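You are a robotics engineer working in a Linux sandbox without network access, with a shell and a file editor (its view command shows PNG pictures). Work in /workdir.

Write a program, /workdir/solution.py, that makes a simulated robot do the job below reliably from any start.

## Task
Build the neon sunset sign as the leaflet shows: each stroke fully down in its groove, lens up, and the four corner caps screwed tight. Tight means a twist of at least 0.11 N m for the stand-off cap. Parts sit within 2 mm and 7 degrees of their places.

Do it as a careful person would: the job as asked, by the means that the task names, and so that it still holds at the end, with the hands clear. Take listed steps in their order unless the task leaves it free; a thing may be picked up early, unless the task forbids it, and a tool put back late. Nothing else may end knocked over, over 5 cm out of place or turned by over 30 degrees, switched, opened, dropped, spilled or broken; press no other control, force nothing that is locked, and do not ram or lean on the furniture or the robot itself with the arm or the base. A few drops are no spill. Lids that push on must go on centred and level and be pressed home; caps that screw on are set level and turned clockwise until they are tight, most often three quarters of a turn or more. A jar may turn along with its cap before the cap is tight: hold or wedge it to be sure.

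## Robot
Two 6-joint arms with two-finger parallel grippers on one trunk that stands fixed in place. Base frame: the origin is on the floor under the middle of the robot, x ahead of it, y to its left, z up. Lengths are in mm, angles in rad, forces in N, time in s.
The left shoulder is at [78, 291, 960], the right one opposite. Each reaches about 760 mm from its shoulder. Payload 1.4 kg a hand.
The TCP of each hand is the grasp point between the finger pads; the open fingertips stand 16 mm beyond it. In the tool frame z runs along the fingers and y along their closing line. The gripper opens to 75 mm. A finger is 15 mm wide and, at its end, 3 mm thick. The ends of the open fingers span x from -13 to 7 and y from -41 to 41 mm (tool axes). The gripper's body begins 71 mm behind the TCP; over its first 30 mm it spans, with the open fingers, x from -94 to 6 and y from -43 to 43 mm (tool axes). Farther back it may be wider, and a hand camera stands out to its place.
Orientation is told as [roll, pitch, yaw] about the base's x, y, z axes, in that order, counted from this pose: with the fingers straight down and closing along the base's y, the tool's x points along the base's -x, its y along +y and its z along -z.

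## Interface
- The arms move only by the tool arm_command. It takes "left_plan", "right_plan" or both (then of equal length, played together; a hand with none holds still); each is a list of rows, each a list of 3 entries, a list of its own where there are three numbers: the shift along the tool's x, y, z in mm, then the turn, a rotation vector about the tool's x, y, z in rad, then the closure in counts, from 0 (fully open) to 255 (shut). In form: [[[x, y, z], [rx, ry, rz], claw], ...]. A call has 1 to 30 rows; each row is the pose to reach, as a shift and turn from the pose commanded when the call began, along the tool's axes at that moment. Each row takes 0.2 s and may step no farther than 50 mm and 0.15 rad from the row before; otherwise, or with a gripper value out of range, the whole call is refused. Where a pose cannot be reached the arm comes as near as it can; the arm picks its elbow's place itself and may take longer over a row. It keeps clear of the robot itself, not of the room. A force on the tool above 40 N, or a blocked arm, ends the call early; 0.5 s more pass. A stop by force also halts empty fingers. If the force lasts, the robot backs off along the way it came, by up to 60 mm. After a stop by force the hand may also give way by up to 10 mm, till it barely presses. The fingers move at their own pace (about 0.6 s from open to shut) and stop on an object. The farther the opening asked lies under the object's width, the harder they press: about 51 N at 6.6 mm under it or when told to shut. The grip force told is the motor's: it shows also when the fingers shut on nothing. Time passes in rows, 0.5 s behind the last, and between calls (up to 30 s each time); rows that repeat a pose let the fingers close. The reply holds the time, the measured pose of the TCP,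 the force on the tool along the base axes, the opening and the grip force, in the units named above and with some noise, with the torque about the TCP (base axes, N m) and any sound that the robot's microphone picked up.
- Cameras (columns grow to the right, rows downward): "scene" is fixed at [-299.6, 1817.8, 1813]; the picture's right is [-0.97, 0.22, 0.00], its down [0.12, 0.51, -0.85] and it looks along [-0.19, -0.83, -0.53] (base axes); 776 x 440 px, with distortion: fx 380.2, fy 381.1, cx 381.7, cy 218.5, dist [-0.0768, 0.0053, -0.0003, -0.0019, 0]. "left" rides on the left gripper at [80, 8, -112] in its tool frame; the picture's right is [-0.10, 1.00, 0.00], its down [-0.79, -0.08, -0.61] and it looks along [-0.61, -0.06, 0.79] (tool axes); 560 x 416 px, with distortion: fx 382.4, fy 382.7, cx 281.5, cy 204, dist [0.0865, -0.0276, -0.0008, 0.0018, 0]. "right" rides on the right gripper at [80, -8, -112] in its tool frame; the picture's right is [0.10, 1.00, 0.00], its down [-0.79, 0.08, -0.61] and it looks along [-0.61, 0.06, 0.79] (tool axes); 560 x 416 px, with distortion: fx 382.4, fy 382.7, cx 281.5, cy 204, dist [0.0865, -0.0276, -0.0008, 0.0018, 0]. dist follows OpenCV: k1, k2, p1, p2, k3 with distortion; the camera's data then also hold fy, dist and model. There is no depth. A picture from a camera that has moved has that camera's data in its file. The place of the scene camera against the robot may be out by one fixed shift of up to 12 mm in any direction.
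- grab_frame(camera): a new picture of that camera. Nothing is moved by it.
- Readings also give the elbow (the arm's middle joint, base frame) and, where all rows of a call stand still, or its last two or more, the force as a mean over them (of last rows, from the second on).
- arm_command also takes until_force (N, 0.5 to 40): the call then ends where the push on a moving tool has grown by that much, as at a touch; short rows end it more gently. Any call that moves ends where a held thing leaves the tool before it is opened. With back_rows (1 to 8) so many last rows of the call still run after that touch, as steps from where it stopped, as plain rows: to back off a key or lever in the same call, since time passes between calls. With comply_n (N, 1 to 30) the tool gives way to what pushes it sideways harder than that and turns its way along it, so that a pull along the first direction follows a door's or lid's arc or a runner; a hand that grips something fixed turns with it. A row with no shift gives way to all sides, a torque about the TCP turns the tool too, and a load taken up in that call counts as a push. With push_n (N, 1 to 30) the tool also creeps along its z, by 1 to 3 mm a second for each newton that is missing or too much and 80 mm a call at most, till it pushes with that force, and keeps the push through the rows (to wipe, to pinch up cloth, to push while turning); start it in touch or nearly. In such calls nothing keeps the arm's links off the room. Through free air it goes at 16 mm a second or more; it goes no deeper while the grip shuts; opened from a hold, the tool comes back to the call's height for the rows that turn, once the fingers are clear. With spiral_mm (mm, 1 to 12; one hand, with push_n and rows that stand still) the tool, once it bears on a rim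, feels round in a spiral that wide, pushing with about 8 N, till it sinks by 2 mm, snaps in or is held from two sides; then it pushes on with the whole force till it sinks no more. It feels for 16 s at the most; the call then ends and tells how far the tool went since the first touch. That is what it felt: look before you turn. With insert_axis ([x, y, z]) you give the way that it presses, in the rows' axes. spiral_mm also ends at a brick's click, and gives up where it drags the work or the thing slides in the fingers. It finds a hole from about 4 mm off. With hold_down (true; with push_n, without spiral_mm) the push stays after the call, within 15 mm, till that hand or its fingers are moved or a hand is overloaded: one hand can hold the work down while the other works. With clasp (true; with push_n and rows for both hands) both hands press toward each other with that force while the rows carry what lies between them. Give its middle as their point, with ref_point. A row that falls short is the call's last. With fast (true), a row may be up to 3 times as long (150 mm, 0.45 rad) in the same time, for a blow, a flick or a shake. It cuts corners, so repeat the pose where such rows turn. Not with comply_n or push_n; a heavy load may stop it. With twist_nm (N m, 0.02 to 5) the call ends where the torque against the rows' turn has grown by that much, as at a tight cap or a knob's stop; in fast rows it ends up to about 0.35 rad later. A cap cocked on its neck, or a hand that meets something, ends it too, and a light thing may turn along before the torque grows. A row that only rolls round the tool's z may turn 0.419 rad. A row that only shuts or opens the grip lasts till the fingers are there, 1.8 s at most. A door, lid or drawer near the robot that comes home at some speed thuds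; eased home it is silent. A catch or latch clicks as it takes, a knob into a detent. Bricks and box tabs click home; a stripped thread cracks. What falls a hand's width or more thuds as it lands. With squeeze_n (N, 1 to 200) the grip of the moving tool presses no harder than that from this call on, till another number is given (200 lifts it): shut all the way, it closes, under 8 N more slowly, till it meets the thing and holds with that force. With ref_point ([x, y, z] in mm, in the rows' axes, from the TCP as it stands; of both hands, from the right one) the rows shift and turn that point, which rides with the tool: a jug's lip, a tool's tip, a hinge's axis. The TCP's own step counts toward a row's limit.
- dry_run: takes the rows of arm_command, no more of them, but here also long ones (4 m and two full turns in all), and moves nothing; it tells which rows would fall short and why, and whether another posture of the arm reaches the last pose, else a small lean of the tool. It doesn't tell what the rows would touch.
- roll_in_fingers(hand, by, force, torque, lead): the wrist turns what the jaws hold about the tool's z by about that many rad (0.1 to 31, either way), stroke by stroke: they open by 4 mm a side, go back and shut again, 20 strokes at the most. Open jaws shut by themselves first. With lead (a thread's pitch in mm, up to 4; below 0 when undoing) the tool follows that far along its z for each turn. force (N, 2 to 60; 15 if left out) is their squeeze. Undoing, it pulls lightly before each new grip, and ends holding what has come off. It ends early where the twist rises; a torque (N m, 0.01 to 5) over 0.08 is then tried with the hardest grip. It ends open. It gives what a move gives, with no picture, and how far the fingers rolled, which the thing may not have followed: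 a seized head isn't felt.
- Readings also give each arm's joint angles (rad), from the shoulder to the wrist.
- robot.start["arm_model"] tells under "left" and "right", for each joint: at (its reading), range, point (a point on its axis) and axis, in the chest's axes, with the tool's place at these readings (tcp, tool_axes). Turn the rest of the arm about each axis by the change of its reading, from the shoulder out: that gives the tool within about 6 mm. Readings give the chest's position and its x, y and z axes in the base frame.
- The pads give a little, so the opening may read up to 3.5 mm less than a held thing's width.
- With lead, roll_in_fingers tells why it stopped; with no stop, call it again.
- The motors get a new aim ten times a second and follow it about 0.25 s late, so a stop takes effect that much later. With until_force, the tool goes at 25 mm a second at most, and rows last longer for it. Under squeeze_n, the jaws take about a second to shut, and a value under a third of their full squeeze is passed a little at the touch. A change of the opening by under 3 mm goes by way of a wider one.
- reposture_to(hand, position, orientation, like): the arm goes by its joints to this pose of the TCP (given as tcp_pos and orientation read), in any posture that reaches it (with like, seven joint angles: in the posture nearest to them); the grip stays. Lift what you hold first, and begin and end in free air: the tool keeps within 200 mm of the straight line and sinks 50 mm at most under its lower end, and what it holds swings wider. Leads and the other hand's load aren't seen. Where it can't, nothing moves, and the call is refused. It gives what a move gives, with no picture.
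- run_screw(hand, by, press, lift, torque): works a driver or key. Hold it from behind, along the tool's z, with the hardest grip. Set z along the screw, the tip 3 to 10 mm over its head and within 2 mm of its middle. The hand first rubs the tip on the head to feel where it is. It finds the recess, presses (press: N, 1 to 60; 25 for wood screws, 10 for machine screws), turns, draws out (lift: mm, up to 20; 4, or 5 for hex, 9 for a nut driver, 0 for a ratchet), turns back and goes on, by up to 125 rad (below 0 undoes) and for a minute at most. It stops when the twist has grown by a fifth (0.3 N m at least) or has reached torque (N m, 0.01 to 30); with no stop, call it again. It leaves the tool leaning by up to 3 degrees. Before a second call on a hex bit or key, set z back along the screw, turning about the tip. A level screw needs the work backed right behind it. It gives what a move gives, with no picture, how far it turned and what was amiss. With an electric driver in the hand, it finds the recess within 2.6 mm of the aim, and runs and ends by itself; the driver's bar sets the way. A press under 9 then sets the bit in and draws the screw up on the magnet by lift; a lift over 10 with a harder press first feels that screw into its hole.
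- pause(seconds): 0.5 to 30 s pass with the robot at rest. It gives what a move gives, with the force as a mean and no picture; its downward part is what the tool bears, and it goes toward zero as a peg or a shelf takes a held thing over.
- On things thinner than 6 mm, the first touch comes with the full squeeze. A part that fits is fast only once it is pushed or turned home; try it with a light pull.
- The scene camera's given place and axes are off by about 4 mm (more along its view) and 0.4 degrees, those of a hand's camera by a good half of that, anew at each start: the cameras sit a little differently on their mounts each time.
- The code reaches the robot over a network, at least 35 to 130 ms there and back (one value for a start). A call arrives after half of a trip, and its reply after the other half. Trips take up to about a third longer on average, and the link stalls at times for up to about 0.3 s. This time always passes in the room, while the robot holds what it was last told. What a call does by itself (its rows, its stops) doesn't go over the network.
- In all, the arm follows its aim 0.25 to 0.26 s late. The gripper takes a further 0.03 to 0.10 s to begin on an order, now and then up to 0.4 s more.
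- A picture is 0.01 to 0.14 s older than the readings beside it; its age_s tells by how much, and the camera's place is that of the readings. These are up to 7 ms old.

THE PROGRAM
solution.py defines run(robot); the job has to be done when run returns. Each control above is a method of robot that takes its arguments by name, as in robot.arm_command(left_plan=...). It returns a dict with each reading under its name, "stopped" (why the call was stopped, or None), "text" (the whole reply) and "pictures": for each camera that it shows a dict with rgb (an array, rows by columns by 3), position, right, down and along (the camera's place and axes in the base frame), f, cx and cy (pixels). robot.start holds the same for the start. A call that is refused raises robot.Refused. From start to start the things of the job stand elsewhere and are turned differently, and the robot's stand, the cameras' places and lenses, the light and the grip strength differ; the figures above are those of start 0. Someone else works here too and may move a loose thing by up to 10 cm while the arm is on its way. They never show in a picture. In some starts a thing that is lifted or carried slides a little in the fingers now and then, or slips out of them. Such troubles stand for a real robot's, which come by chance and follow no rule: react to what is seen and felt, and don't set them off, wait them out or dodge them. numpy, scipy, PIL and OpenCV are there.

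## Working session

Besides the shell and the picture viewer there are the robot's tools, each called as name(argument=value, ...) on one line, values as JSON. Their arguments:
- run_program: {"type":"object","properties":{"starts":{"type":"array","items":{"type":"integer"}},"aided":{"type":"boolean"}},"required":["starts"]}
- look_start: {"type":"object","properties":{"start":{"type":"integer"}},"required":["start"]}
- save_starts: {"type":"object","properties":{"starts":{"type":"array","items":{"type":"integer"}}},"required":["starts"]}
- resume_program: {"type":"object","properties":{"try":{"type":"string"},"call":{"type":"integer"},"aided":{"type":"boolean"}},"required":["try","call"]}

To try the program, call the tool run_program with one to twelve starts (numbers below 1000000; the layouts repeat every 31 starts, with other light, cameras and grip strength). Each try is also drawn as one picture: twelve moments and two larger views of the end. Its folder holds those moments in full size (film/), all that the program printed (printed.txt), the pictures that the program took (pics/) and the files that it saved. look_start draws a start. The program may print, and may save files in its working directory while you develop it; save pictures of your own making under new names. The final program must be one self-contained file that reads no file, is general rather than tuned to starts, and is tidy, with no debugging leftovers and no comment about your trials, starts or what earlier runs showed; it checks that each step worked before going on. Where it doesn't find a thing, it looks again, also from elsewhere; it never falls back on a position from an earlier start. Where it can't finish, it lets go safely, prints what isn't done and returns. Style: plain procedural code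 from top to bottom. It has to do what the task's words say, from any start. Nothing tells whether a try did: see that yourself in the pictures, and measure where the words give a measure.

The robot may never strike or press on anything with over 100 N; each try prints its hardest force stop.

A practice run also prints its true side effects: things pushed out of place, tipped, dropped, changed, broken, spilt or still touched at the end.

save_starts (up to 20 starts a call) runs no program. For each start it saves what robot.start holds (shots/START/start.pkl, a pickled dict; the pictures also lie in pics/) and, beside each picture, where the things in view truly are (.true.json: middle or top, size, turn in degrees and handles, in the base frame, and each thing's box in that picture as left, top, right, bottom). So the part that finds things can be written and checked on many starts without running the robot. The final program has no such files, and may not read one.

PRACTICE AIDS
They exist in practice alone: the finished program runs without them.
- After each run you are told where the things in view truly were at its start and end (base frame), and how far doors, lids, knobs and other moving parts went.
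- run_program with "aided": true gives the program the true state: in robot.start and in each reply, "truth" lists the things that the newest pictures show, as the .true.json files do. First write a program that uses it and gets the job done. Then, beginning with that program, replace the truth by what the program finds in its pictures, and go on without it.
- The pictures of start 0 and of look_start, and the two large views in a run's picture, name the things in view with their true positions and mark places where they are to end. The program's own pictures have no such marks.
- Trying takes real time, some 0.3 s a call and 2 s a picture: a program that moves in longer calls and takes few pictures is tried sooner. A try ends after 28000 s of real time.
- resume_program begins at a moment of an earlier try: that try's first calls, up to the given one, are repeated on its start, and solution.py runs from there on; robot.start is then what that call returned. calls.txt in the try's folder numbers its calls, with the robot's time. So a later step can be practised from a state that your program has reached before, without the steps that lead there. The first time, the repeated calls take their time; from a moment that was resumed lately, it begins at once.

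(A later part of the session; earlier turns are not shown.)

```bash
cd /workdir/dev; cat src/p4_motion.py src/p6_survey.py src/p8_main.py src/dbg.py
```

```text
# ---------------------------------------------------------------- moving

SHUT = 255


def claw_for(width):
    return int(np.clip(round(SHUT * (1 - width / FULL_OPENING)), 0, SHUT))


def take_readings(reply):
    for hand in HANDS:
        T = pose(reply[hand + '_tcp_pos'])
        T[:3, :3] = Rotation.from_euler('xyz', reply[hand + '_orientation']).as_matrix() @ FINGERS_DOWN
        ARM[hand].update(read=T, joints=backward(hand, T), width=reply[hand + '_width'])
    WORLD['time'] = reply['t']  #DBG
    WORLD['reply'] = {k: v for k, v in reply.items() if k not in ('pictures', 'truth')}  #DBG


def tool(hand):
    """Where the TCP is."""
    return true_pose(hand, ARM[hand]['joints'])


def aim(hand):
    """Where the TCP was last told to be."""
    return true_pose(hand, backward(hand, ARM[hand]['aim']))


def within_a_row(A, B):
    step = inverse(A) @ B
    return max(norm(step[:3, 3]) / 48, norm(turn_of(step)) / 0.14)


def drive(hand, path, claw=None, **options):
    """Plays a list of true poses; True where it ran to its end."""
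    arm = ARM[hand]
    arm['claw'] = arm['claw'] if claw is None else claw
    aims, rows = [arm['aim']] + list(forward(hand, readings_for(hand, np.array(path)))), []
    for A, B in zip(aims, aims[1:]):
        count = max(1, math.ceil(within_a_row(A, B) / (3 if options.get('fast') else 1)))
        rows += [blend(A, B, (i + 1) / count) for i in range(count)]
    while rows:
        steps = [inverse(arm['aim']) @ T for T in rows[:30]]
        count = next((i for i, step in enumerate(steps) if norm(turn_of(step)) > 2.7), len(steps))
        plan = [[step[:3, 3].tolist(), turn_of(step).tolist(), arm['claw']] for step in steps[:count]]
        arm['aim'], rows = rows[count - 1], rows[count:]
        reply = WORLD['robot'].arm_command(**{hand + '_plan': plan}, **options)
        take_readings(reply)
        trace('drive', reply, plan)  #DBG
        if reply['stopped'] or 'out of reach' in reply['text']:
            log('STOPPED', reply['stopped'])  #DBG
            arm.update(aim=arm['read'], adrift=True)
            return False
    return True


def anchor(hand):
    """After a stop the arm's own aim isn't known; in free air this sets it anew."""
    arm = ARM[hand]
    if arm['adrift']:
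        angles = Rotation.from_matrix(arm['aim'][:3, :3] @ FINGERS_DOWN).as_euler('xyz')
        reply = WORLD['robot'].reposture_to(hand=hand, position=arm['aim'][:3, 3].tolist(), orientation=angles.tolist(),
                                            like=np.insert(arm['joints'], 2, 0).tolist())
        take_readings(reply)
        trace('anchor', reply, None)  #DBG
        arm['adrift'] = False


def set_grip(hand, width, **options):
    return drive(hand, [aim(hand)], claw_for(width), **options)


def unload(hand):
    """Takes the push off the tool, so that it doesn't jump when it lets go."""
    drive(hand, [blend(aim(hand), tool(hand), 0.6), tool(hand), tool(hand)])


def rise(hand, height):
    return drive(hand, [within_reach(hand, raised(tool(hand), share * height + 4)) for share in (0.3, 1)])


def miss_of(hand, goal, point=TIP):
    """How far a point of the tool is from its place at the goal, and the turn that is left."""
    now = tool(hand)
    return apply(goal, point) - apply(now, point), turn_of(goal @ inverse(now))


def corrected(hand, goal, gain=0.9):
    """The aim, moved by what the tool still lacks of the goal."""
    shift, twist = miss_of(hand, goal)
    start = aim(hand)
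    return shifted(turned(start, gain * twist, apply(start, TIP)), gain * shift)


def settle(hand, goal, level, height, turn=0.012, tries=4):
    """Creeps up to a pose until it is within these distances of it, sideways and in height."""
    for attempt in range(tries + 1):
        shift, twist = miss_of(hand, goal)
        log('  settle', shift, np.degrees(twist))  #DBG
        if norm(shift[:2]) < level and abs(shift[2]) < height and norm(twist) < turn:
            return True
        if attempt == tries:
            return False
        start, end = aim(hand), goal if norm(shift) > 8 else corrected(hand, goal)
        shares = (0.45, 0.75, 0.92, 1) if norm(shift) > 8 else (0.6, 1, 1)
        if not drive(hand, [blend(start, end, share) for share in shares]):
            return False


def look(hand):
    """A new view from this hand's camera."""
    reply = WORLD['robot'].grab_frame(camera=hand)
    view = make_view(hand, reply['pictures'][hand], ARM[hand]['joints'], ARM[hand]['width'])
    WORLD['truth'] = reply.get('truth')  #DBG
    keep_view(view, reply['pictures'][hand])  #DBG
    return view


def swing(hand, start, end):
    """Poses along the joints' own way from start to end, nowhere lower than the straight line."""
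    first, last = readings_for(hand, start), readings_for(hand, end)
    fine = true_pose(hand, first + np.linspace(0, 1, 11)[:, None] * (last - first))
    count = math.ceil(10.5 * max(within_a_row(A, B) for A, B in zip(fine, fine[1:])) + 1e-6)
    shares = np.linspace(0, 1, count + 1)[1:]
    path = true_pose(hand, first + shares[:, None] * (last - first))
    path[:, 2, 3] = np.maximum(path[:, 2, 3], start[2, 3] + shares * (end[2, 3] - start[2, 3]))
    return list(path)

# ---------------------------------------------------------------- the survey

# Heading, radius, height and tilt of the hand for views of the whole table.
SURVEY = [(30, 130, 945, 8), (-5, 130, 945, 8), (-50, 170, 945, 10), (-32, 300, 955, 10), (-28, 410, 945, 14),
          (-3, 380, 950, 12), (24, 370, 950, 12), (10, 250, 950, 6)]
# Distance, roll, tilt, sideways lean and the place looked at, for the calibration's views of the board.
BOARD_VIEWS = [(280, -85, 25, 0, 0, 40), (200, -45, 15, -15, -40, 60), (200, 0, 35, 0, 30, -40),
               (220, 20, -5, 0, -60, 70), (270, 45, 25, 15, 0, 0), (220, 90, 20, 0, 0, 60), (180, -15, 10, 0, -40, 90)]


def begin(robot):
    WORLD.clear()
    WORLD.update(robot=robot, board=flat_pose(-900, 0, BOARD_Z, 0), filled=set(), capped=set(), things=[],
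                 fixtures=PLATE)
    for hand in HANDS:
        ARM[hand] = {'errors': np.zeros(len(ERROR_SPREAD)), 'sights': [], 'claw': 0, 'adrift': False, 'held': None,
                     'wood': np.array([166.0, 138.0, 99.0])}
        if hand in robot.start['pictures']:
            learn_wood(hand, robot.start['pictures'][hand]['rgb'])
    take_readings(robot.start)
    for hand in HANDS:
        ARM[hand]['aim'] = ARM[hand]['read']


def refreshed(view):
    """The view with its camera's pose by the newest calibration."""
    view['camera'] = true_pose(view['hand'], view['joints']) @ true_mount(view['hand'])
    view['free'] = free_of_hand(view)
    return view


def board_known():
    return WORLD['board'][0, 3] > 0


def sight_board(view):
    """Looks for the board in a view, and adds what is seen of it to the calibration."""
    board = WORLD['board']
    if board_known():
        fit = search_board(refreshed(view), board[:2, 3], 60, yaw_of(board) + np.radians(np.arange(-15, 16, 3)))
    else:
        fit = search_board(refreshed(view), (500, 0), 270, np.radians(np.arange(0, 360, 4)))
    if fit and fit['hits'] > (80 if board_known() else 150):
        if not board_known():
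            WORLD['board'] = levelled(view['camera'] @ fit['relative'], BOARD_Z)
        record_board(view, fit)
        calibrate()
    log('board', view['hand'], fit and (fit['hits'], round(fit['share'], 2)), WORLD['board'][:2, 3])  #DBG


def levelled(T, level):
    return flat_pose(T[0, 3], T[1, 3], level, yaw_of(T))


def off_board(view):
    """A test for places on the table that the board doesn't hide in this view."""
    def test(place):
        seen = apply(inverse(WORLD['board']), on_level(view, project(view, place), BOARD_Z)[0])
        return (np.abs(seen[:2]) > BOARD_HALF).any()
    return test


def on_open_table(place):
    cell = np.rint(cells_of(place)).astype(int)
    return at_pixels(WORLD['table'], cell) and not at_pixels(WORLD['fixtures'] > TABLE_Z + 42, cell)


def sightings(views):
    """The loose things in these views; each as a list of its sightings, the best one first."""
    fits, groups = [], []
    for view in views:
        beside_board = off_board(view)
        for fit in find_things(view, list(COLOUR_OF), where=lambda place: on_open_table(place) and beside_board(place)):
            fits.append(dict(fit, view=view))
    for fit in sorted(fits, key=lambda fit: -fit['score']):
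        group = next((group for group in groups if norm((group[0]['pose'] - fit['pose'])[:2, 3]) < 22), None)
        if group is None and fit['score'] > 0.5:
            groups.append([fit])
        elif group and group[0]['kind'] == fit['kind']:
            group.append(fit)
    return groups


def survey():
    """Finds the board, calibrates both arms on it, and finds all that lies on the table."""
    views = []
    for hand in HANDS:
        park(hand)
    for hand in HANDS:
        for heading, radius, z, tilt in SURVEY:
            travel(hand, polar_pose(hand, heading, radius, z, tilt), SHUT)
            views.append(look(hand))
            if heading < -20:
                sight_board(views[-1])
        for distance, roll, tilt, side, x, y in BOARD_VIEWS if board_known() else []:
            s = SIDE[hand]
            T = view_pose(hand, WORLD['board'][:3, 3] + [x, y * s, 0], distance, roll * s, tilt, side * s)
            if T is not None and travel(hand, T):
                views.append(look(hand))
                sight_board(views[-1])
        park(hand)
    map_table([refreshed(view) for view in views])
    groups = sightings(views)
    marks = []
    for number, group in enumerate(groups):
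        for fit in group:
            if fit['score'] > 0.62 and fit['sight'] > 0.9:
                view, middle = fit['view'], apply(fit['pose'], [0, 0, CAP_HEIGHT if fit['kind'] == 'cap' else 8])
                marks.append({'hand': view['hand'], 'joints': view['joints'], 'thing': number,
                              'line': apply(inverse(view['camera']), middle), 'height': middle[2]})
    calibrate(marks)
    WORLD['things'] = [new_thing(group[0]['kind'], levelled(group[0]['pose'], TABLE_Z)) for group in groups]
    log('things', sorted((g[0]['kind'], g[0]['pose'][:2, 3].round().tolist(), round(float(g[0]['score']), 2), len(g)) for g in groups))  #DBG
    log('errors', *[ARM[h]['errors'] / ERROR_SPREAD for h in HANDS])  #DBG


# ---------------------------------------------------------------- the job

def work(robot):
    begin(robot)
    survey()
    undone = []
    for groove, (kind, *_) in enumerate(GROOVES):
        log('GROOVE', groove, kind)  #DBG
        if not build_stroke(groove):
            undone.append(kind)
            log('FAILED', groove)  #DBG
    for stud in sorted(range(len(STUDS)), key=lambda stud: -stud_place(stud)[0]):
        log('STUD', stud)  #DBG
        if not build_cap(stud):
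            undone.append('cap')
            log('FAILED cap', stud)  #DBG
    for hand in HANDS:
        park(hand)
    print('Not done: ' + ', '.join(undone) if undone else 'The sign is built.')


def run(robot):
    try:  #DBG
        work(robot)
    finally:  #DBG
        dump()  #DBG

import pickle, time, copy  #DBG
VIEWS = []  #DBG
TRACE = []  #DBG
def log(*a):  #DBG
    line = ' '.join(str(x) for x in ['[%.0f c%d v%d]' % (WORLD.get('time', 0), WORLD.get('calls', 0), len(VIEWS) - 1)] + [np.round(x, 2).tolist() if isinstance(x, (np.ndarray, float, np.floating)) else x for x in a])  #DBG
    open('log.txt', 'a').write(line + '\n')  #DBG
def trace(tag, reply, plans):  #DBG
    TRACE.append((tag, {k: v for k, v in reply.items() if k not in ('pictures', 'truth')}, {h: ARM[h]['aim'].copy() for h in HANDS}))  #DBG
    WORLD['calls'] = WORLD.get('calls', 0) + 1  #DBG
    extra = [l for l in reply['text'].split('\n') if l and not l.startswith(('left_', 'right_', 'chest', 't:')) and 'joints allow' not in l]  #DBG
    if extra: log('TEXT', *extra)  #DBG
def snapshot():  #DBG
    return copy.deepcopy(dict(arm=ARM, world={k: v for k, v in WORLD.items() if k not in ('robot', 'table', 'unseen', 'fixtures', 'misses', 'reply', 'truth', 'views')}))  #DBG
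def keep_view(view, picture):  #DBG
    WORLD['calls'] = WORLD.get('calls', 0) + 1  #DBG
    view['n'] = len(VIEWS)  #DBG
    s = snapshot()  #DBG
    for h in HANDS: s['arm'][h]['sights'] = [0] * len(s['arm'][h]['sights'])  #DBG
    VIEWS.append(dict(hand=view['hand'], joints=view['joints'], width=view['width'], picture={k: v for k, v in picture.items() if k != 'rgb'}, state=s, truth=WORLD.get('truth')))  #DBG
def dump():  #DBG
    pickle.dump(dict(views=VIEWS, trace=TRACE, arm=ARM, world={k: v for k, v in WORLD.items() if k not in ('robot', 'views')}), open('dump.pkl', 'wb'))  #DBG
def off_seat(T, groove, board=None):  #DBG
    d = inverse((WORLD['board'] if board is None else board) @ seat_of(groove)) @ T  #DBG
    if d[0, 0] < 0: d = pose(turn=(0, 0, math.pi)) @ d  #DBG
    return np.r_[d[:3, 3], np.degrees(turn_of(d))]  #DBG
def true_near(place):  #DBG
    things = [t for t in WORLD.get('truth') or [] if 'board' not in t['name']]  #DBG
    t = min(things, key=lambda t: norm(np.array(t['centre']) - place), default=None)  #DBG
    return t and (t['name'], t['centre'], t.get('yaw'), t.get('tilt'), t.get('foot_top_z'))  #DBG
def off_lead(hand, frame, lead):  #DBG
    d = inverse(frame) @ held_pose(hand) @ lead  #DBG
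    return np.r_[d[:3, 3], np.degrees(turn_of(d))].round(1)  #DBG
```

```bash
cd /workdir/dev; cat src/p5_plan.py
```

```text
# ---------------------------------------------------------------- the map of the table

MAP_ORIGIN, MAP_CELL, MAP_SHAPE = np.array([100.0, -800.0]), 2.0, (800, 450)
MAP_POINTS = np.dstack([*np.meshgrid(MAP_ORIGIN[0] + MAP_CELL * np.arange(MAP_SHAPE[1]),
                                     MAP_ORIGIN[1] + MAP_CELL * np.arange(MAP_SHAPE[0])),
                        np.full(MAP_SHAPE, TABLE_Z)])
LEAFLET_HEIGHT, LEAFLET_SLOPE, LEAFLET_DEPTH, CLUTTER_HEIGHT = 265.0, 2.0, 200.0, 45.0
# The plate that carries the arms, with room for a hand's camera to see past its edge.
PLATE = np.float32(np.where((MAP_POINTS[..., 0] < 170) & (np.abs(MAP_POINTS[..., 1]) < 480), 890, TABLE_Z))


def cells_of(points):
    return (points[..., :2] - MAP_ORIGIN) / MAP_CELL


def disc(radius):
    size = 2 * round(radius / MAP_CELL) + 1
    return cv2.getStructuringElement(cv2.MORPH_ELLIPSE, (size, size))


def board_footprint(board, margin=0.0):
    mask = np.zeros(MAP_SHAPE, np.uint8)
    corners = (BOARD_HALF + margin) * np.sign(STUDS)
    fill_hull(mask, cells_of(apply(board, np.c_[corners, np.zeros(4)])))
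    return mask


def map_table(views):
    """Finds the table's top and what stands on it for good: the leaflet and other clutter."""
    seen, wood, white = np.zeros((3,) + MAP_SHAPE, np.float32)
    for view in views:
        eye, pixels = view['camera'][:3, 3], project(view, MAP_POINTS)
        shown = at_pixels(view['free'], pixels) & (norm(MAP_POINTS[..., :2] - eye[:2]) < 2.2 * (eye[2] - TABLE_Z))
        shown &= (MAP_POINTS - eye) @ view['camera'][:3, 2] > 0
        seen += shown
        wood += shown & at_pixels(colour_mask(view, 'wood'), pixels)
        white += shown & at_pixels(colour_mask(view, 'white'), pixels)
    bare = cv2.morphologyEx(np.uint8(wood > 0), cv2.MORPH_OPEN, disc(12))
    table = np.zeros(MAP_SHAPE, np.uint8)
    fill_hull(table, np.argwhere(bare)[:, ::-1])
    hidden = np.uint8((seen > 0) & (wood == 0)) & (1 - board_footprint(WORLD['board'], 10))
    hidden = cv2.morphologyEx(cv2.morphologyEx(hidden, cv2.MORPH_CLOSE, disc(3)) & table, cv2.MORPH_OPEN, disc(18))
    heights = np.float32(CLUTTER_HEIGHT * hidden)
    count, labels = cv2.connectedComponents(hidden)
    for label in range(1, count):
        patch = labels == label
        if white[patch].sum() > 0.3 * seen[patch].sum() and patch.any(1).sum() * MAP_CELL > 150:
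            behind = MAP_CELL * (np.arange(MAP_SHAPE[1]) - patch.argmax(1)[:, None])
            page = patch.any(1)[:, None] & (behind >= 0) & (behind < LEAFLET_DEPTH)
            heights[page] = np.minimum(20 + LEAFLET_SLOPE * behind[page], LEAFLET_HEIGHT)
    WORLD['fixtures'] = np.maximum(PLATE, TABLE_Z + cv2.dilate(heights, disc(4)))
    WORLD['table'] = table
    WORLD['unseen'] = np.uint8(seen == 0) & table


def draw_thing(heights, kind, T):
    points = apply(T, MESHES[kind])
    corners, top = np.int32(np.rint(cells_of(points) * 16)), float(points[..., 2].max())
    for near, far in zip(corners, corners[1:]):
        cv2.fillConvexPoly(heights, cv2.convexHull(np.vstack([near, far])), top, shift=4)


def height_maps(without=None):
    """The heights of all that stands on the table: as they are, and widened for coarse checks."""
    board = WORLD['board']
    heights = np.maximum(WORLD['fixtures'], np.float32(BOARD_Z * board_footprint(board, 1)))
    for groove in WORLD['filled']:
        draw_thing(heights, GROOVES[groove][0], board @ seat_of(groove))
    for stud, place in enumerate(STUDS):
        radius, top = (CAP_RADIUS, CAP_HEIGHT + 4) if stud in WORLD['capped'] else (3, STUD_HEIGHT)
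        cell = np.rint(cells_of(apply(board, [*place, 0]))).astype(int)
        cv2.circle(heights, cell.tolist(), round(radius / MAP_CELL), BOARD_Z + top, -1)
    for thing in WORLD['things']:
        if thing is not without:
            draw_thing(heights, thing['kind'], thing['pose'])
    return heights, cv2.dilate(heights, disc(8))


def box_points(low, high, spacing):
    """Points on the surface of a box."""
    runs = [np.linspace(a, b, max(2, math.ceil((b - a) / spacing) + 1)) for a, b in zip(low, high)]
    grid = np.stack(np.meshgrid(*runs, indexing='ij'), -1).reshape(-1, 3)
    return grid[(np.isclose(grid, low) | np.isclose(grid, high)).any(1)]


def hand_points(hand, width):
    """Points on the hand at this opening: close together on the fingers' ends, sparse elsewhere."""
    def sections(levels, spacing):
        points = []
        for z in levels:
            front, back, thick = (np.interp(-z, -FINGER[:, 0], FINGER[:, k]) for k in (1, 2, 3))
            points += [(x, side * (width / 2 + y), z) for x in np.linspace(back, front, int((front - back) / spacing) + 2)
                       for y in (0, thick + 1) for side in (1, -1)]
        return np.array(points)

    y = 8 * SIDE[hand]
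    return sections((16, 12, 7, 1, -6), 5), np.vstack([
        sections((-25, -45, -65), 25), box_points((-94, -50, -105), (8, 50, -71), 25),
        box_points((-80, -36, -200), (-8, 36, -130), 36), box_points((75, y - 13, -134), (100, y + 13, -108), 13),
        [(30, y, -110), (55, y, -112)]])


def clearance(maps, poses, points):
    """How high the hand stays, at the least, over all that is under it at these poses."""
    gaps = []
    for heights, cloud, margin in zip(maps, points, (0, 4)):
        places = cloud @ np.swapaxes(poses[..., :3, :3], -1, -2) + poses[..., None, :3, 3]
        cells = np.rint(cells_of(places)).astype(int)
        under = heights[np.clip(cells[..., 1], 0, MAP_SHAPE[0] - 1), np.clip(cells[..., 0], 0, MAP_SHAPE[1] - 1)]
        gaps.append((places[..., 2] - under).min(-1) - margin)
    return np.minimum(*gaps)


# ---------------------------------------------------------------- getting about

CARRY_Z = 812.0


def within_reach(hand, T):
    """The pose T, drawn toward the shoulder and leant as far as is needed to reach it."""
    inward = unit((SHOULDER[hand] - T[:3, 3]) * [1, 1, 0])
    for _ in range(20):
        if min(true_joints(hand, T)[2], readings_for(hand, T)[2]) > 0.43:
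            break
        T = shifted(T, 6 * inward)
    joints = readings_for(hand, T)
    allowed = np.clip(joints, JOINT_LOW + 0.03, JOINT_HIGH - 0.03)
    return T if np.array_equal(joints, allowed) else true_pose(hand, allowed)


def aloft(hand, T, level=CARRY_Z):
    """The pose T with the fingertips raised to at least this level."""
    return within_reach(hand, raised(T, max(0.0, level - apply(T, TIP)[2])))


def drawn_in(hand, T, distance):
    outward = (T[:3, 3] - SHOULDER[hand]) * [1, 1, 0]
    return shifted(T, -unit(outward) * np.clip(norm(outward) - 330, 0, distance))


def travel(hand, goal, claw=None):
    """Goes up, over and down to the goal, round the leaflet if that is in the way."""
    maps, points = height_maps(), hand_points(hand, 40)
    start, end = aloft(hand, aim(hand)), aloft(hand, goal)
    if ARM[hand]['adrift']:
        drive(hand, [start])
        anchor(hand)
    ways = []
    for back, lift in ((0, 0), (0, 30), (60, 0), (130, 10), (220, 30)):
        stops = [start] + [within_reach(hand, raised(drawn_in(hand, T, back), lift)) for T in (start, end)
                           if back or lift] + [end]
        path = np.array([start] + [T for A, B in zip(stops, stops[1:]) for T in swing(hand, A, B)])
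        path = np.array([within_reach(hand, T) for T in path])
        gap = clearance(maps, np.concatenate([path, (path[1:] + path[:-1]) / 2]), points).min()
        ways.append((min(gap, 18), -len(ways), list(path)))
        if gap >= 18:
            break
    path = max(ways)[2] + [blend(end, goal, 0.7), goal]
    return drive(hand, path, claw)


def polar_pose(hand, heading, radius, z, tilt):
    """The tool leaning away from its shoulder; headings count outward, in degrees."""
    angle = math.radians(heading) * SIDE[hand]
    place = SHOULDER[hand][:2] + radius * np.array([math.cos(angle), math.sin(angle)])
    return tool_pose((*place, z), angle, math.radians(tilt))


def park(hand):
    rest = polar_pose(hand, 25, 190, 930, 5)
    return norm((tool(hand) - rest)[:3, 3]) < 30 or travel(hand, rest)


def view_pose(hand, point, distance, roll=0, tilt=0, side=0, maps=None):
    """A pose from which the camera sees this point well, or None; angles are in degrees."""
    heading = math.atan2(point[1] - SHOULDER[hand][1], point[0] - SHOULDER[hand][0])
    for lean in np.radians(tilt + np.array([0, 10, -10, 20, -20, 30])):
        T = pose(turn=(0, 0, heading)) @ pose(turn=(0, -lean, 0)) @ pose(turn=(math.radians(side), 0, 0))
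        T[:3, :3] = T[:3, :3] @ pose(turn=(0, 0, math.radians(roll)))[:3, :3] @ FINGERS_DOWN
        sight = T[:3, :3] @ [-math.sin(0.45), 0, math.cos(0.45)]
        T = shifted(T, np.array(point) - sight * distance - T[:3, :3] @ MOUNT[hand][:3, 3])
        if ease(hand, T) > 0.03 and clearance(maps or height_maps(), T, hand_points(hand, 40)) > 15:
            return T
    return None


# ---------------------------------------------------------------- grasps

TILTS = np.radians([-32, -24, -16, -8, 0, 8, 15, 22, 29, 35, 41, 46, 50])
GRIP_HEIGHT = 4.6
PICK_ROOM, RELEASE_ROOM = 11.0, 6.0
# Closing jaws turn a stroke that lies askew between them: degrees, added opening and cost.
SKEWS = [(0, 0, 0), (22, 10, 2.0), (-22, 10, 2.0), (42, 22, 4.0), (-42, 22, 4.0)]


def hold_at(place, yaw, tilt):
    """The TCP's pose for holding a thing whose foot is at this place."""
    return tool_pose(np.add(place, (0, 0, GRIP_HEIGHT + 5.5 * abs(math.sin(tilt)))), yaw, tilt)


def grasp_table(kind):
    """All grasps of an upright thing: the TCP's poses in its frame, their places, widths and costs."""
    if kind == 'cap':
        holds = [((0, 0), yaw, 2 * CAP_RADIUS, 0) for yaw in np.radians(np.arange(0, 180, 15))]
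    else:
        length = line_length(kind)
        distances = length / 2 + 6 * np.arange(-int((length / 2 - 7) / 6), int((length / 2 - 7) / 6) + 1)
        places, tangents = along_line(kind, distances)
        bends = norm(along_line(kind, distances + 6)[1] - along_line(kind, distances - 6)[1])
        off_middle = norm(places - MESHES[kind][:, 5, :2].mean(0))
        holds = [(place, math.atan2(tangent[1], tangent[0]), 8.0, off / 25 + bend)
                 for place, tangent, bend, off in zip(places, tangents, bends, off_middle - off_middle.min()) if bend < 0.38]
        if kind == 'ray':
            holds.append(((0, 0), math.pi / 2, length - 1, 1.0))
    grasps = [(hold_at((*place, 0), yaw + flip, tilt), (*place, 0), width, cost + ((tilt - 0.1) / 0.55) ** 2)
              for place, yaw, width, cost in holds for flip in (0, math.pi) for tilt in TILTS]
    return dict(zip(('pose', 'place', 'width', 'cost'), map(np.array, zip(*grasps))))


GRASPS = {kind: grasp_table(kind) for kind in MESHES}


def reach_costs(hand, poses):
    """How awkward these poses are for an arm; inf where it can't reach them."""
    slack = ease(hand, poses)
    return np.where(slack > 0, 0.12 / (np.maximum(slack, 0) + 0.05), np.inf)


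def pose_costs(hand, poses, openings, maps):
    """The costs of having the hand at these poses with these openings; inf where it can't be."""
    costs = reach_costs(hand, poses)
    for opening in np.unique(openings):
        chosen = np.isfinite(costs) & (openings == opening)
        if chosen.any():
            fits = clearance(maps, poses[chosen], hand_points(hand, opening)) > 1
            roomy = clearance(maps, poses[chosen], hand_points(hand, opening + 6)) > 1
            costs[chosen] += np.where(fits, 0.6 * ~roomy, np.inf)
    return costs


def new_thing(kind, T, askew=False):
    """A loose thing; one that may not stand level is askew, and troubles mark grasps that failed."""
    return {'kind': kind, 'pose': T, 'askew': askew, 'moves': 0,
            'troubles': {hand: np.zeros(len(GRASPS[kind]['cost'])) for hand in HANDS}}


def blame(thing, hand, grasp):
    """Makes a grasp, and those like it, less likely to be chosen again."""
    axes = GRASPS[thing['kind']]['pose'][:, :3, :3]
    thing['troubles'][hand] += 1.5 * np.exp(-((axes - axes[grasp]) ** 2).sum((1, 2)) / 0.3)


def skewed(kind, grasp, degrees):
    return turned(GRASPS[kind]['pose'][grasp], (0, 0, math.radians(degrees)), GRASPS[kind]['place'][grasp])


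def pick_costs(hand, thing, maps):
    """For each grasp the cost of picking a thing up with it, and the number of the skew it takes."""
    table, costs = GRASPS[thing['kind']], []
    for degrees, wider, extra in SKEWS:
        holds = np.array([skewed(thing['kind'], grasp, degrees) for grasp in range(len(table['pose']))])
        costs.append(extra + table['cost'] + thing['troubles'][hand] + np.where((table['width'] > 8) & (degrees != 0), np.inf, 0)
                     + pose_costs(hand, thing['pose'] @ holds, table['width'] + PICK_ROOM + wider, maps))
        if np.isfinite(costs[0]).any():
            break
    return np.min(costs, 0), np.argmin(costs, 0)


# ---------------------------------------------------------------- ways into the grooves

# A stroke goes in tilted, with an end or a corner first; these are the directions of such leads.
LEAD_DIRECTIONS = {'sun': (50, 90, 130), 'ray': (0, 180), 'hull': (240, 296), 'mainsail': (225, 330),
                   'jib': (208, 56), 'long wave': (-15, 165), 'short wave': (-15, 165), 'gull': (37, 143, 270)}
LEAD_TILTS = [(math.radians(9), 0.0), (math.radians(5), 1.5)]


def lead_frame(kind, degrees):
    line, angle = MESHES[kind][:, 5, :2], math.radians(degrees)
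    return flat_pose(*line[np.argmax(line @ [math.cos(angle), math.sin(angle)])], 0, angle)


LEADS = {kind: [lead_frame(kind, degrees) for degrees in directions] for kind, directions in LEAD_DIRECTIONS.items()}


def led_in(lead, along, across, height, tilt):
    """A stroke's pose, in its seat's frame, with its lead so far from its place and over the board."""
    return lead @ pose((along, across, GROOVE_DEPTH + height), (0, tilt, 0)) @ inverse(lead)


def seat_ways(groove):
    """The ways into a groove: the seat in the board's frame, the lead, its tilt and a cost."""
    kind, seat = GROOVES[groove][0], seat_of(groove)
    seats = [seat, seat @ pose(turn=(0, 0, math.pi))] if kind in REVERSIBLE else [seat]
    return [(seat, lead, tilt, cost) for seat in seats for lead in LEADS[kind] for tilt, cost in LEAD_TILTS]


def way_costs(hand, groove, holds, widths, maps):
    """The costs of each way into a groove (rows) with each of these holds on the stroke (columns)."""
    costs = []
    for seat, lead, tilt, cost in seat_ways(groove):
        seat = WORLD['board'] @ seat
        level = pose_costs(hand, raised(seat, 2.5) @ holds, widths + RELEASE_ROOM, maps)
        tilted = pose_costs(hand, seat @ led_in(lead, -2, 0, 1, tilt) @ holds, widths, maps)
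        lever = norm((holds @ [*TIP, 1])[:, :2] - lead[:2, 3])
        costs.append(cost + np.maximum(level, tilted) + lever / 40)
    return np.array(costs)


def groove_costs(hand, groove, maps):
    """For each grasp, the cost of setting a stroke into its groove with it."""
    table = GRASPS[GROOVES[groove][0]]
    return way_costs(hand, groove, table['pose'], table['width'], maps).min(0)


# ---------------------------------------------------------------- ways onto the studs

def stud_place(stud):
    return apply(WORLD['board'], [*STUDS[stud], 0])


def turning_way(hand, stud, maps):
    """The tool's tilt, middle heading and sweep with which a hand turns a stud's cap best; or None."""
    place = stud_place(stud)
    yaws = math.atan2(*(place - SHOULDER[hand])[1::-1]) + np.radians(np.arange(-120, 121, 4))
    ways = []
    for tilt in TILTS[TILTS >= 0]:
        poses = np.array([hold_at(place + [0, 0, 3], yaw, tilt) for yaw in yaws])
        fine = (ease(hand, poses) > 0.04) & (clearance(maps, poses, hand_points(hand, 2 * CAP_RADIUS + 8)) > 1)
        edges = np.nonzero(np.diff(np.r_[0, fine, 0]))[0]
        for first, last in zip(yaws[edges[::2]], yaws[edges[1::2] - 1]):
            ways.append({'tilt': tilt, 'middle': (first + last) / 2, 'sweep': min(last - first, 2.6)})
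    best = max(ways, key=lambda way: way['sweep'] - 0.4 * way['tilt'], default=None)
    return best if best and best['sweep'] > 0.3 else None


def heading_of(T):
    """The heading that a tool with a level closing line leans along."""
    return np.arctan2(-T[..., 0, 1], T[..., 1, 1])


def stud_costs(hand, stud, maps):
    """For each grasp, the cost of setting a cap onto a stud with it."""
    table, way = GRASPS['cap'], turning_way(hand, stud, maps)
    if way is None:
        return np.full(len(table['cost']), np.inf)
    caps = np.array([flat_pose(*stud_place(stud) + [0, 0, 5], way['middle'] - own) for own in heading_of(table['pose'])])
    return pose_costs(hand, caps @ table['pose'], table['width'] + RELEASE_ROOM, maps) + 3 / way['sweep']


# ---------------------------------------------------------------- plans

def free_places(kind, maps, avoid=None):
    """Poses at which a thing can be set down on the open table, and how cramped each one is."""
    free = WORLD['table'] & (1 - WORLD['unseen']) & np.uint8(maps[0] <= TABLE_Z)
    room = MAP_CELL * cv2.distanceTransform(free if avoid is None else free & (1 - avoid), cv2.DIST_L2, 5)
    spots = MAP_POINTS[::12, ::12][room[::12, ::12] > 12]
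    spots = spots[np.argsort(np.max([norm(spots - SHOULDER[hand]) for hand in HANDS], 0))][:260]
    yaws = [0] if kind == 'cap' else np.radians(np.arange(0, 360, 20))
    poses = np.array([flat_pose(*spot, yaw) for spot in spots for yaw in yaws]).reshape(-1, 4, 4)
    outline = MESHES[kind][0] if kind == 'cap' else MESHES[kind][:, [1, 9]].reshape(-1, 3)
    cells = np.rint(cells_of(outline @ np.swapaxes(poses[:, :3, :3], 1, 2) + poses[:, None, :3, 3])).astype(int)
    least = room[np.clip(cells[..., 1], 0, MAP_SHAPE[0] - 1), np.clip(cells[..., 0], 0, MAP_SHAPE[1] - 1)].min(1)
    return poses[least > 20], 25 / np.minimum(least[least > 20], 45)


def best_legs(kind, places, costs, maps=None):
    """For each place the cheapest of both hands' few best grasps there: costs, hands and grasps."""
    table, legs = GRASPS[kind], []
    for hand in HANDS:
        for grasp in np.argsort(costs[hand])[:12]:
            if np.isfinite(costs[hand][grasp]):
                poses = places @ table['pose'][grasp]
                there = (reach_costs(hand, poses) if maps is None else
                         pose_costs(hand, poses, np.full(len(poses), table['width'][grasp] + PICK_ROOM), maps))
                legs.append((costs[hand][grasp] + there, hand, grasp))
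    if not legs:
        return np.full(len(places), np.inf), None, None
    totals, hands, grasps = map(np.array, zip(*legs))
    return totals.min(0), hands[totals.argmin(0)], grasps[totals.argmin(0)]


def staging_plan(thing, first, second, avoid=None):
    """The best place on the table between a first and a second grasp, by their costs for each hand."""
    kind, maps = thing['kind'], height_maps(without=thing)
    places, cramped = free_places(kind, maps, avoid)
    if not len(places):
        return None
    rough = cramped + sum(best_legs(kind, places, costs)[0] for costs in (first, second))
    chosen = np.argsort(rough)[:300]
    there, hands, grasps = best_legs(kind, places[chosen], first, maps)
    onward = best_legs(kind, places[chosen], second, maps)[0]
    best = np.argmin(cramped[chosen] + there + onward)
    if not np.isfinite(there[best] + onward[best]):
        return None
    return {'cost': there[best] + onward[best], 'onward': onward[best], 'hand': str(hands[best]),
            'grasp': grasps[best], 'place': places[chosen[best]]}


def plan_for(things, finish):
    """The next move for one of these things: to its goal, or to a place from where it can get there."""
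    kind, maps, plans, picks = things[0]['kind'], height_maps(), [], []
    for thing in things:
        picks.append({hand: pick_costs(hand, thing, maps) for hand in HANDS})
        for hand, (costs, skews) in picks[-1].items():
            total = costs + finish[hand] + (np.inf if thing['askew'] else 0)
            plans.append({'cost': total.min(), 'thing': thing, 'hand': hand, 'grasp': total.argmin(),
                          'skew': skews[total.argmin()]})
    best = min(plans, key=lambda plan: plan['cost'])
    onward = {hand: finish[hand] + GRASPS[kind]['cost'] for hand in HANDS}
    if best['cost'] < min(costs.min() for costs in onward.values()) + 3.5 + 3 * best['thing']['moves']:
        return best
    staged = []
    for thing, pick in zip(things, picks):
        plan = staging_plan(thing, {hand: pick[hand][0] for hand in HANDS}, onward)
        if plan and plan['onward'] < best['cost'] - 2:
            staged.append(dict(plan, thing=thing, skew=pick[plan['hand']][1][plan['grasp']]))
    return min(staged, key=lambda plan: plan['cost'], default=best if np.isfinite(best['cost']) else None)
```

run_program(starts=[0,2,4,5,6,7], aided=true)

```text
start 0: the program ran to its end; ended at 1484 s after 937 calls; force stops 0; side effects: none; picture: runs/016_start0/film.png
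truly, at the start (base frame, mm): grooved backboard middle [498.0, -26.0, 760.0], turned -95.0 degrees; neon sun middle [485.0, 318.0, 748.0], turned 123.0 degrees; neon ray middle [432.0, 231.0, 748.0], turned -164.0 degrees; neon ray middle [346.0, 328.0, 748.0], turned -123.0 degrees; neon ray middle [341.0, -314.0, 748.0], turned 141.0 degrees; neon ray middle [396.0, -432.0, 748.0], turned 116.0 degrees; neon ray middle [322.0, -129.0, 748.0], turned -109.0 degrees; neon hull middle [475.0, -391.0, 748.0], turned -165.0 degrees; neon mainsail middle [698.0, 337.0, 748.0], turned 20.0 degrees; neon jib middle [431.0, -315.0, 748.0], turned -90.0 degrees; long neon wave middle [331.0, 227.0, 748.0], turned 41.0 degrees; long neon wave middle [654.0, -364.0, 748.0], turned 99.0 degrees; long neon wave middle [428.0, 419.0, 748.0], turned 50.0 degrees; short neon wave middle [620.0, 262.0, 748.0], turned 97.0 degrees; neon gull middle [574.0, -411.0, 748.0], turned 160.0 degrees; neon gull middle [317.0, 46.0, 748.0], turned 12.0 degrees
truly, at the end (base frame, mm): grooved backboard middle [479.0, 33.0, 760.0], turned -107.0 degrees; neon sun middle [497.0, 96.0, 774.0], turned -107.0 degrees; neon ray middle [519.0, 161.0, 774.0], turned -125.0 degrees; neon ray middle [547.0, 126.0, 774.0], turned 19.0 degrees; long neon wave middle [446.0, 146.0, 774.0], turned -107.0 degrees; short neon wave middle [399.0, 109.0, 774.0], turned -106.0 degrees; stand-off cap middle [424.0, 209.0, 778.0], turned -109.0 degrees; folded teal t-shirt middle [472.0, 647.0, 771.0], turned -89.0 degrees; folded teal t-shirt middle [464.0, 639.0, 750.0], turned -91.0 degrees
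Not done: gull, cap, cap, cap

start 2: the program ran to its end; ended at 1650 s after 1094 calls; force stops 11, the hardest at 40 N; side effects: none; picture: runs/016_start2/film.png
truly, at the start (base frame, mm): grooved backboard middle [480.0, -7.0, 760.0], turned -92.0 degrees; neon sun middle [314.0, 185.0, 748.0], turned -86.0 degrees; neon ray middle [435.0, 376.0, 748.0], turned 179.0 degrees; neon ray middle [232.0, 35.0, 748.0], turned 64.0 degrees; neon ray middle [539.0, -296.0, 748.0], turned 102.0 degrees; neon ray middle [353.0, -337.0, 748.0], turned 99.0 degrees; neon ray middle [686.0, -319.0, 748.0], turned -156.0 degrees; neon hull middle [558.0, -360.0, 748.0], turned 4.0 degrees; neon mainsail middle [581.0, 398.0, 748.0], turned -48.0 degrees; neon jib middle [276.0, -67.0, 748.0], turned -13.0 degrees; long neon wave middle [606.0, 289.0, 748.0], turned -169.0 degrees; long neon wave middle [446.0, -320.0, 748.0], turned 166.0 degrees; long neon wave middle [335.0, 424.0, 748.0], turned -41.0 degrees; short neon wave middle [361.0, -408.0, 748.0], turned 26.0 degrees; neon gull middle [308.0, -278.0, 748.0], turned 22.0 degrees; neon gull middle [577.0, 216.0, 748.0], turned -58.0 degrees
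truly, at the end (base frame, mm): grooved backboard middle [475.0, -5.0, 760.0], turned -92.0 degrees; neon mainsail middle [515.0, -127.0, 774.0], turned -92.0 degrees; short neon wave middle [379.0, 48.0, 774.0], turned 88.0 degrees; neon gull middle [566.0, 104.0, 774.0], turned -84.0 degrees; stand-off cap middle [617.0, -173.0, 747.0], turned -38.0 degrees; folded teal t-shirt middle [422.0, 647.0, 771.0], turned -89.0 degrees; folded teal t-shirt middle [414.0, 639.0, 750.0], turned -91.0 degrees
Not done: cap, cap, cap

start 4: the program ran to its end; ended at 1537 s after 913 calls; force stops 0; side effects: none; picture: runs/016_start4/film.png
truly, at the start (base frame, mm): grooved backboard middle [418.0, -94.0, 760.0], turned -86.0 degrees; neon sun middle [446.0, 398.0, 748.0], turned -13.0 degrees; neon ray middle [264.0, 267.0, 748.0], turned 170.0 degrees; neon ray middle [624.0, 275.0, 748.0], turned -178.0 degrees; neon ray middle [258.0, -431.0, 748.0], turned 168.0 degrees; neon ray middle [485.0, -344.0, 748.0], turned -113.0 degrees; neon ray middle [617.0, -290.0, 748.0], turned 28.0 degrees; neon hull middle [450.0, -456.0, 748.0], turned -162.0 degrees; neon mainsail middle [662.0, 373.0, 748.0], turned -41.0 degrees; neon jib middle [639.0, -349.0, 748.0], turned 88.0 degrees; long neon wave middle [348.0, 186.0, 748.0], turned -172.0 degrees; long neon wave middle [238.0, -359.0, 748.0], turned -13.0 degrees; long neon wave middle [601.0, 160.0, 748.0], turned -62.0 degrees; short neon wave middle [309.0, -456.0, 748.0], turned -82.0 degrees; short neon wave middle [273.0, 415.0, 748.0], turned 69.0 degrees; neon gull middle [588.0, -444.0, 748.0], turned 95.0 degrees
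truly, at the end (base frame, mm): grooved backboard middle [416.0, -95.0, 760.0], turned -86.0 degrees; neon sun middle [411.0, -29.0, 774.0], turned -86.0 degrees; neon ray middle [416.0, -98.0, 775.0], turned 112.0 degrees; neon ray middle [445.0, 22.0, 775.0], turned -137.0 degrees; neon ray middle [452.0, -69.0, 774.0], turned 147.0 degrees; neon ray middle [464.0, -26.0, 774.0], turned 3.0 degrees; neon hull middle [398.0, -189.0, 774.0], turned -86.0 degrees; neon mainsail middle [467.0, -212.0, 774.0], turned -86.0 degrees; neon jib middle [457.0, -151.0, 774.0], turned -87.0 degrees; long neon wave middle [346.0, 1.0, 774.0], turned 94.0 degrees; long neon wave middle [359.0, -198.0, 774.0], turned -86.0 degrees; long neon wave middle [353.0, -99.0, 774.0], turned -86.0 degrees; short neon wave middle [315.0, -52.0, 774.0], turned 94.0 degrees; short neon wave middle [322.0, -151.0, 774.0], turned -86.0 degrees; neon gull middle [502.0, -97.0, 774.0], turned -96.0 degrees; neon gull middle [496.0, 22.0, 774.0], turned -78.0 degrees
Not done: ray

start 5: the program ran to its end; ended at 1350 s after 865 calls; force stops 1, the hardest at 40 N; side effects: none; picture: runs/016_start5/film.png
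truly, at the start (base frame, mm): grooved backboard middle [396.0, -61.0, 760.0], turned -92.0 degrees; neon sun middle [669.0, 370.0, 748.0], turned 130.0 degrees; neon ray middle [331.0, 148.0, 748.0], turned 14.0 degrees; neon ray middle [603.0, 20.0, 748.0], turned -175.0 degrees; neon ray middle [444.0, -412.0, 748.0], turned 71.0 degrees; neon ray middle [561.0, -213.0, 748.0], turned -44.0 degrees; neon ray middle [343.0, -388.0, 748.0], turned -53.0 degrees; neon hull middle [678.0, -336.0, 748.0], turned 5.0 degrees; neon mainsail middle [630.0, 231.0, 748.0], turned -143.0 degrees; neon jib middle [381.0, -292.0, 748.0], turned -162.0 degrees; long neon wave middle [271.0, 243.0, 748.0], turned 10.0 degrees; long neon wave middle [265.0, -403.0, 748.0], turned 111.0 degrees; long neon wave middle [400.0, 299.0, 748.0], turned 53.0 degrees; short neon wave middle [287.0, -300.0, 748.0], turned -35.0 degrees; short neon wave middle [532.0, 408.0, 748.0], turned -54.0 degrees; neon gull middle [444.0, 376.0, 748.0], turned 139.0 degrees
truly, at the end (base frame, mm): grooved backboard middle [375.0, -52.0, 760.0], turned -85.0 degrees; neon sun middle [370.0, 14.0, 774.0], turned -86.0 degrees; neon mainsail middle [427.0, -169.0, 774.0], turned -86.0 degrees; neon jib middle [417.0, -107.0, 774.0], turned -86.0 degrees; long neon wave middle [319.0, -157.0, 774.0], turned 94.0 degrees; long neon wave middle [311.0, -57.0, 774.0], turned 94.0 degrees; long neon wave middle [303.0, 43.0, 774.0], turned -86.0 degrees; short neon wave middle [281.0, -110.0, 774.0], turned 95.0 degrees; short neon wave middle [273.0, -10.0, 774.0], turned -85.0 degrees; stand-off cap middle [489.0, -196.0, 778.0], turned 4.0 degrees; stand-off cap middle [230.0, -24.0, 747.0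], turned 147.0 degrees; stand-off cap middle [233.0, -71.0, 747.0], turned 171.0 degrees; folded teal t-shirt middle [422.0, 597.0, 771.0], turned -89.0 degrees; folded teal t-shirt middle [414.0, 589.0, 750.0], turned -91.0 degrees
Not done: hull, cap, cap

start 6: the program ran to its end; ended at 1715 s after 1048 calls; force stops 0; side effects: none; picture: runs/016_start6/film.png
truly, at the start (base frame, mm): grooved backboard middle [524.0, -106.0, 760.0], turned -88.0 degrees; neon sun middle [374.0, 198.0, 748.0], turned -103.0 degrees; neon ray middle [525.0, 314.0, 748.0], turned 89.0 degrees; neon ray middle [305.0, 34.0, 748.0], turned -105.0 degrees; neon ray middle [627.0, -341.0, 748.0], turned -178.0 degrees; neon ray middle [300.0, -396.0, 748.0], turned -90.0 degrees; neon ray middle [742.0, -322.0, 748.0], turned 14.0 degrees; neon hull middle [741.0, -452.0, 748.0], turned 152.0 degrees; neon mainsail middle [627.0, 240.0, 748.0], turned 62.0 degrees; neon jib middle [383.0, -337.0, 748.0], turned 140.0 degrees; long neon wave middle [344.0, -30.0, 748.0], turned 93.0 degrees; long neon wave middle [560.0, -495.0, 748.0], turned -134.0 degrees; long neon wave middle [352.0, 313.0, 748.0], turned 12.0 degrees; short neon wave middle [357.0, -461.0, 748.0], turned 79.0 degrees; short neon wave middle [526.0, 234.0, 748.0], turned -140.0 degrees; neon gull middle [452.0, -344.0, 748.0], turned 90.0 degrees
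truly, at the end (base frame, mm): grooved backboard middle [537.0, -99.0, 760.0], turned -87.0 degrees; neon sun middle [533.0, -33.0, 774.0], turned -86.0 degrees; neon ray middle [539.0, -102.0, 774.0], turned -69.0 degrees; neon ray middle [569.0, 11.0, 774.0], turned -141.0 degrees; neon ray middle [585.0, -31.0, 774.0], turned 3.0 degrees; neon ray middle [742.0, -322.0, 748.0], turned 14.0 degrees; neon hull middle [518.0, -193.0, 774.0], turned -87.0 degrees; neon mainsail middle [587.0, -217.0, 774.0], turned -87.0 degrees; neon jib middle [578.0, -156.0, 774.0], turned -87.0 degrees; long neon wave middle [467.0, -4.0, 774.0], turned 93.0 degrees; long neon wave middle [473.0, -103.0, 774.0], turned -87.0 degrees; long neon wave middle [479.0, -203.0, 774.0], turned 93.0 degrees; short neon wave middle [436.0, -55.0, 774.0], turned 93.0 degrees; short neon wave middle [442.0, -155.0, 774.0], turned 93.0 degrees; neon gull middle [623.0, -102.0, 774.0], turned -97.0 degrees; stand-off cap middle [649.0, -246.0, 782.0], turned -77.0 degrees
Not done: ray, cap

start 7: the program ran to its end; ended at 1577 s after 978 calls; force stops 0; side effects: none; picture: runs/016_start7/film.png
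truly, at the start (base frame, mm): grooved backboard middle [480.0, -60.0, 760.0], turned -90.0 degrees; neon sun middle [529.0, 299.0, 748.0], turned 60.0 degrees; neon ray middle [395.0, 384.0, 748.0], turned -79.0 degrees; neon ray middle [622.0, 218.0, 748.0], turned -153.0 degrees; neon ray middle [285.0, -90.0, 748.0], turned -23.0 degrees; neon hull middle [733.0, -421.0, 748.0], turned 19.0 degrees; neon mainsail middle [692.0, 307.0, 748.0], turned -27.0 degrees; neon jib middle [462.0, -289.0, 748.0], turned -1.0 degrees; long neon wave middle [410.0, 187.0, 748.0], turned 11.0 degrees; long neon wave middle [345.0, -318.0, 748.0], turned 119.0 degrees; long neon wave middle [461.0, 369.0, 748.0], turned 92.0 degrees; short neon wave middle [462.0, 253.0, 748.0], turned -87.0 degrees; neon gull middle [703.0, -333.0, 748.0], turned 1.0 degrees; neon gull middle [587.0, 165.0, 748.0], turned 21.0 degrees; stand-off cap middle [298.0, 24.0, 747.0], turned 55.0 degrees; stand-off cap middle [308.0, -166.0, 747.0], turned 85.0 degrees
truly, at the end (base frame, mm): grooved backboard middle [478.0, -59.0, 760.0], turned -90.0 degrees; neon sun middle [478.0, 7.0, 774.0], turned -89.0 degrees; neon ray middle [515.0, 49.0, 774.0], turned 37.0 degrees; neon ray middle [530.0, 7.0, 774.0], turned -179.0 degrees; neon ray middle [479.0, 76.0, 774.0], turned -107.0 degrees; neon ray middle [516.0, -35.0, 774.0], turned 143.0 degrees; neon hull middle [455.0, -152.0, 774.0], turned -90.0 degrees; neon mainsail middle [522.0, -179.0, 774.0], turned -90.0 degrees; long neon wave middle [415.0, -159.0, 774.0], turned 90.0 degrees; long neon wave middle [414.0, -59.0, 774.0], turned -89.0 degrees; long neon wave middle [413.0, 40.0, 774.0], turned 90.0 degrees; short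 neon wave middle [380.0, -10.0, 774.0], turned -90.0 degrees; neon gull middle [565.0, 53.0, 774.0], turned -82.0 degrees; stand-off cap middle [583.0, -211.0, 778.0], turned -71.0 degrees; stand-off cap middle [374.0, 93.0, 778.0], turned 24.0 degrees; stand-off cap middle [377.0, -213.0, 778.0], turned -64.0 degrees
The sign is built.
```

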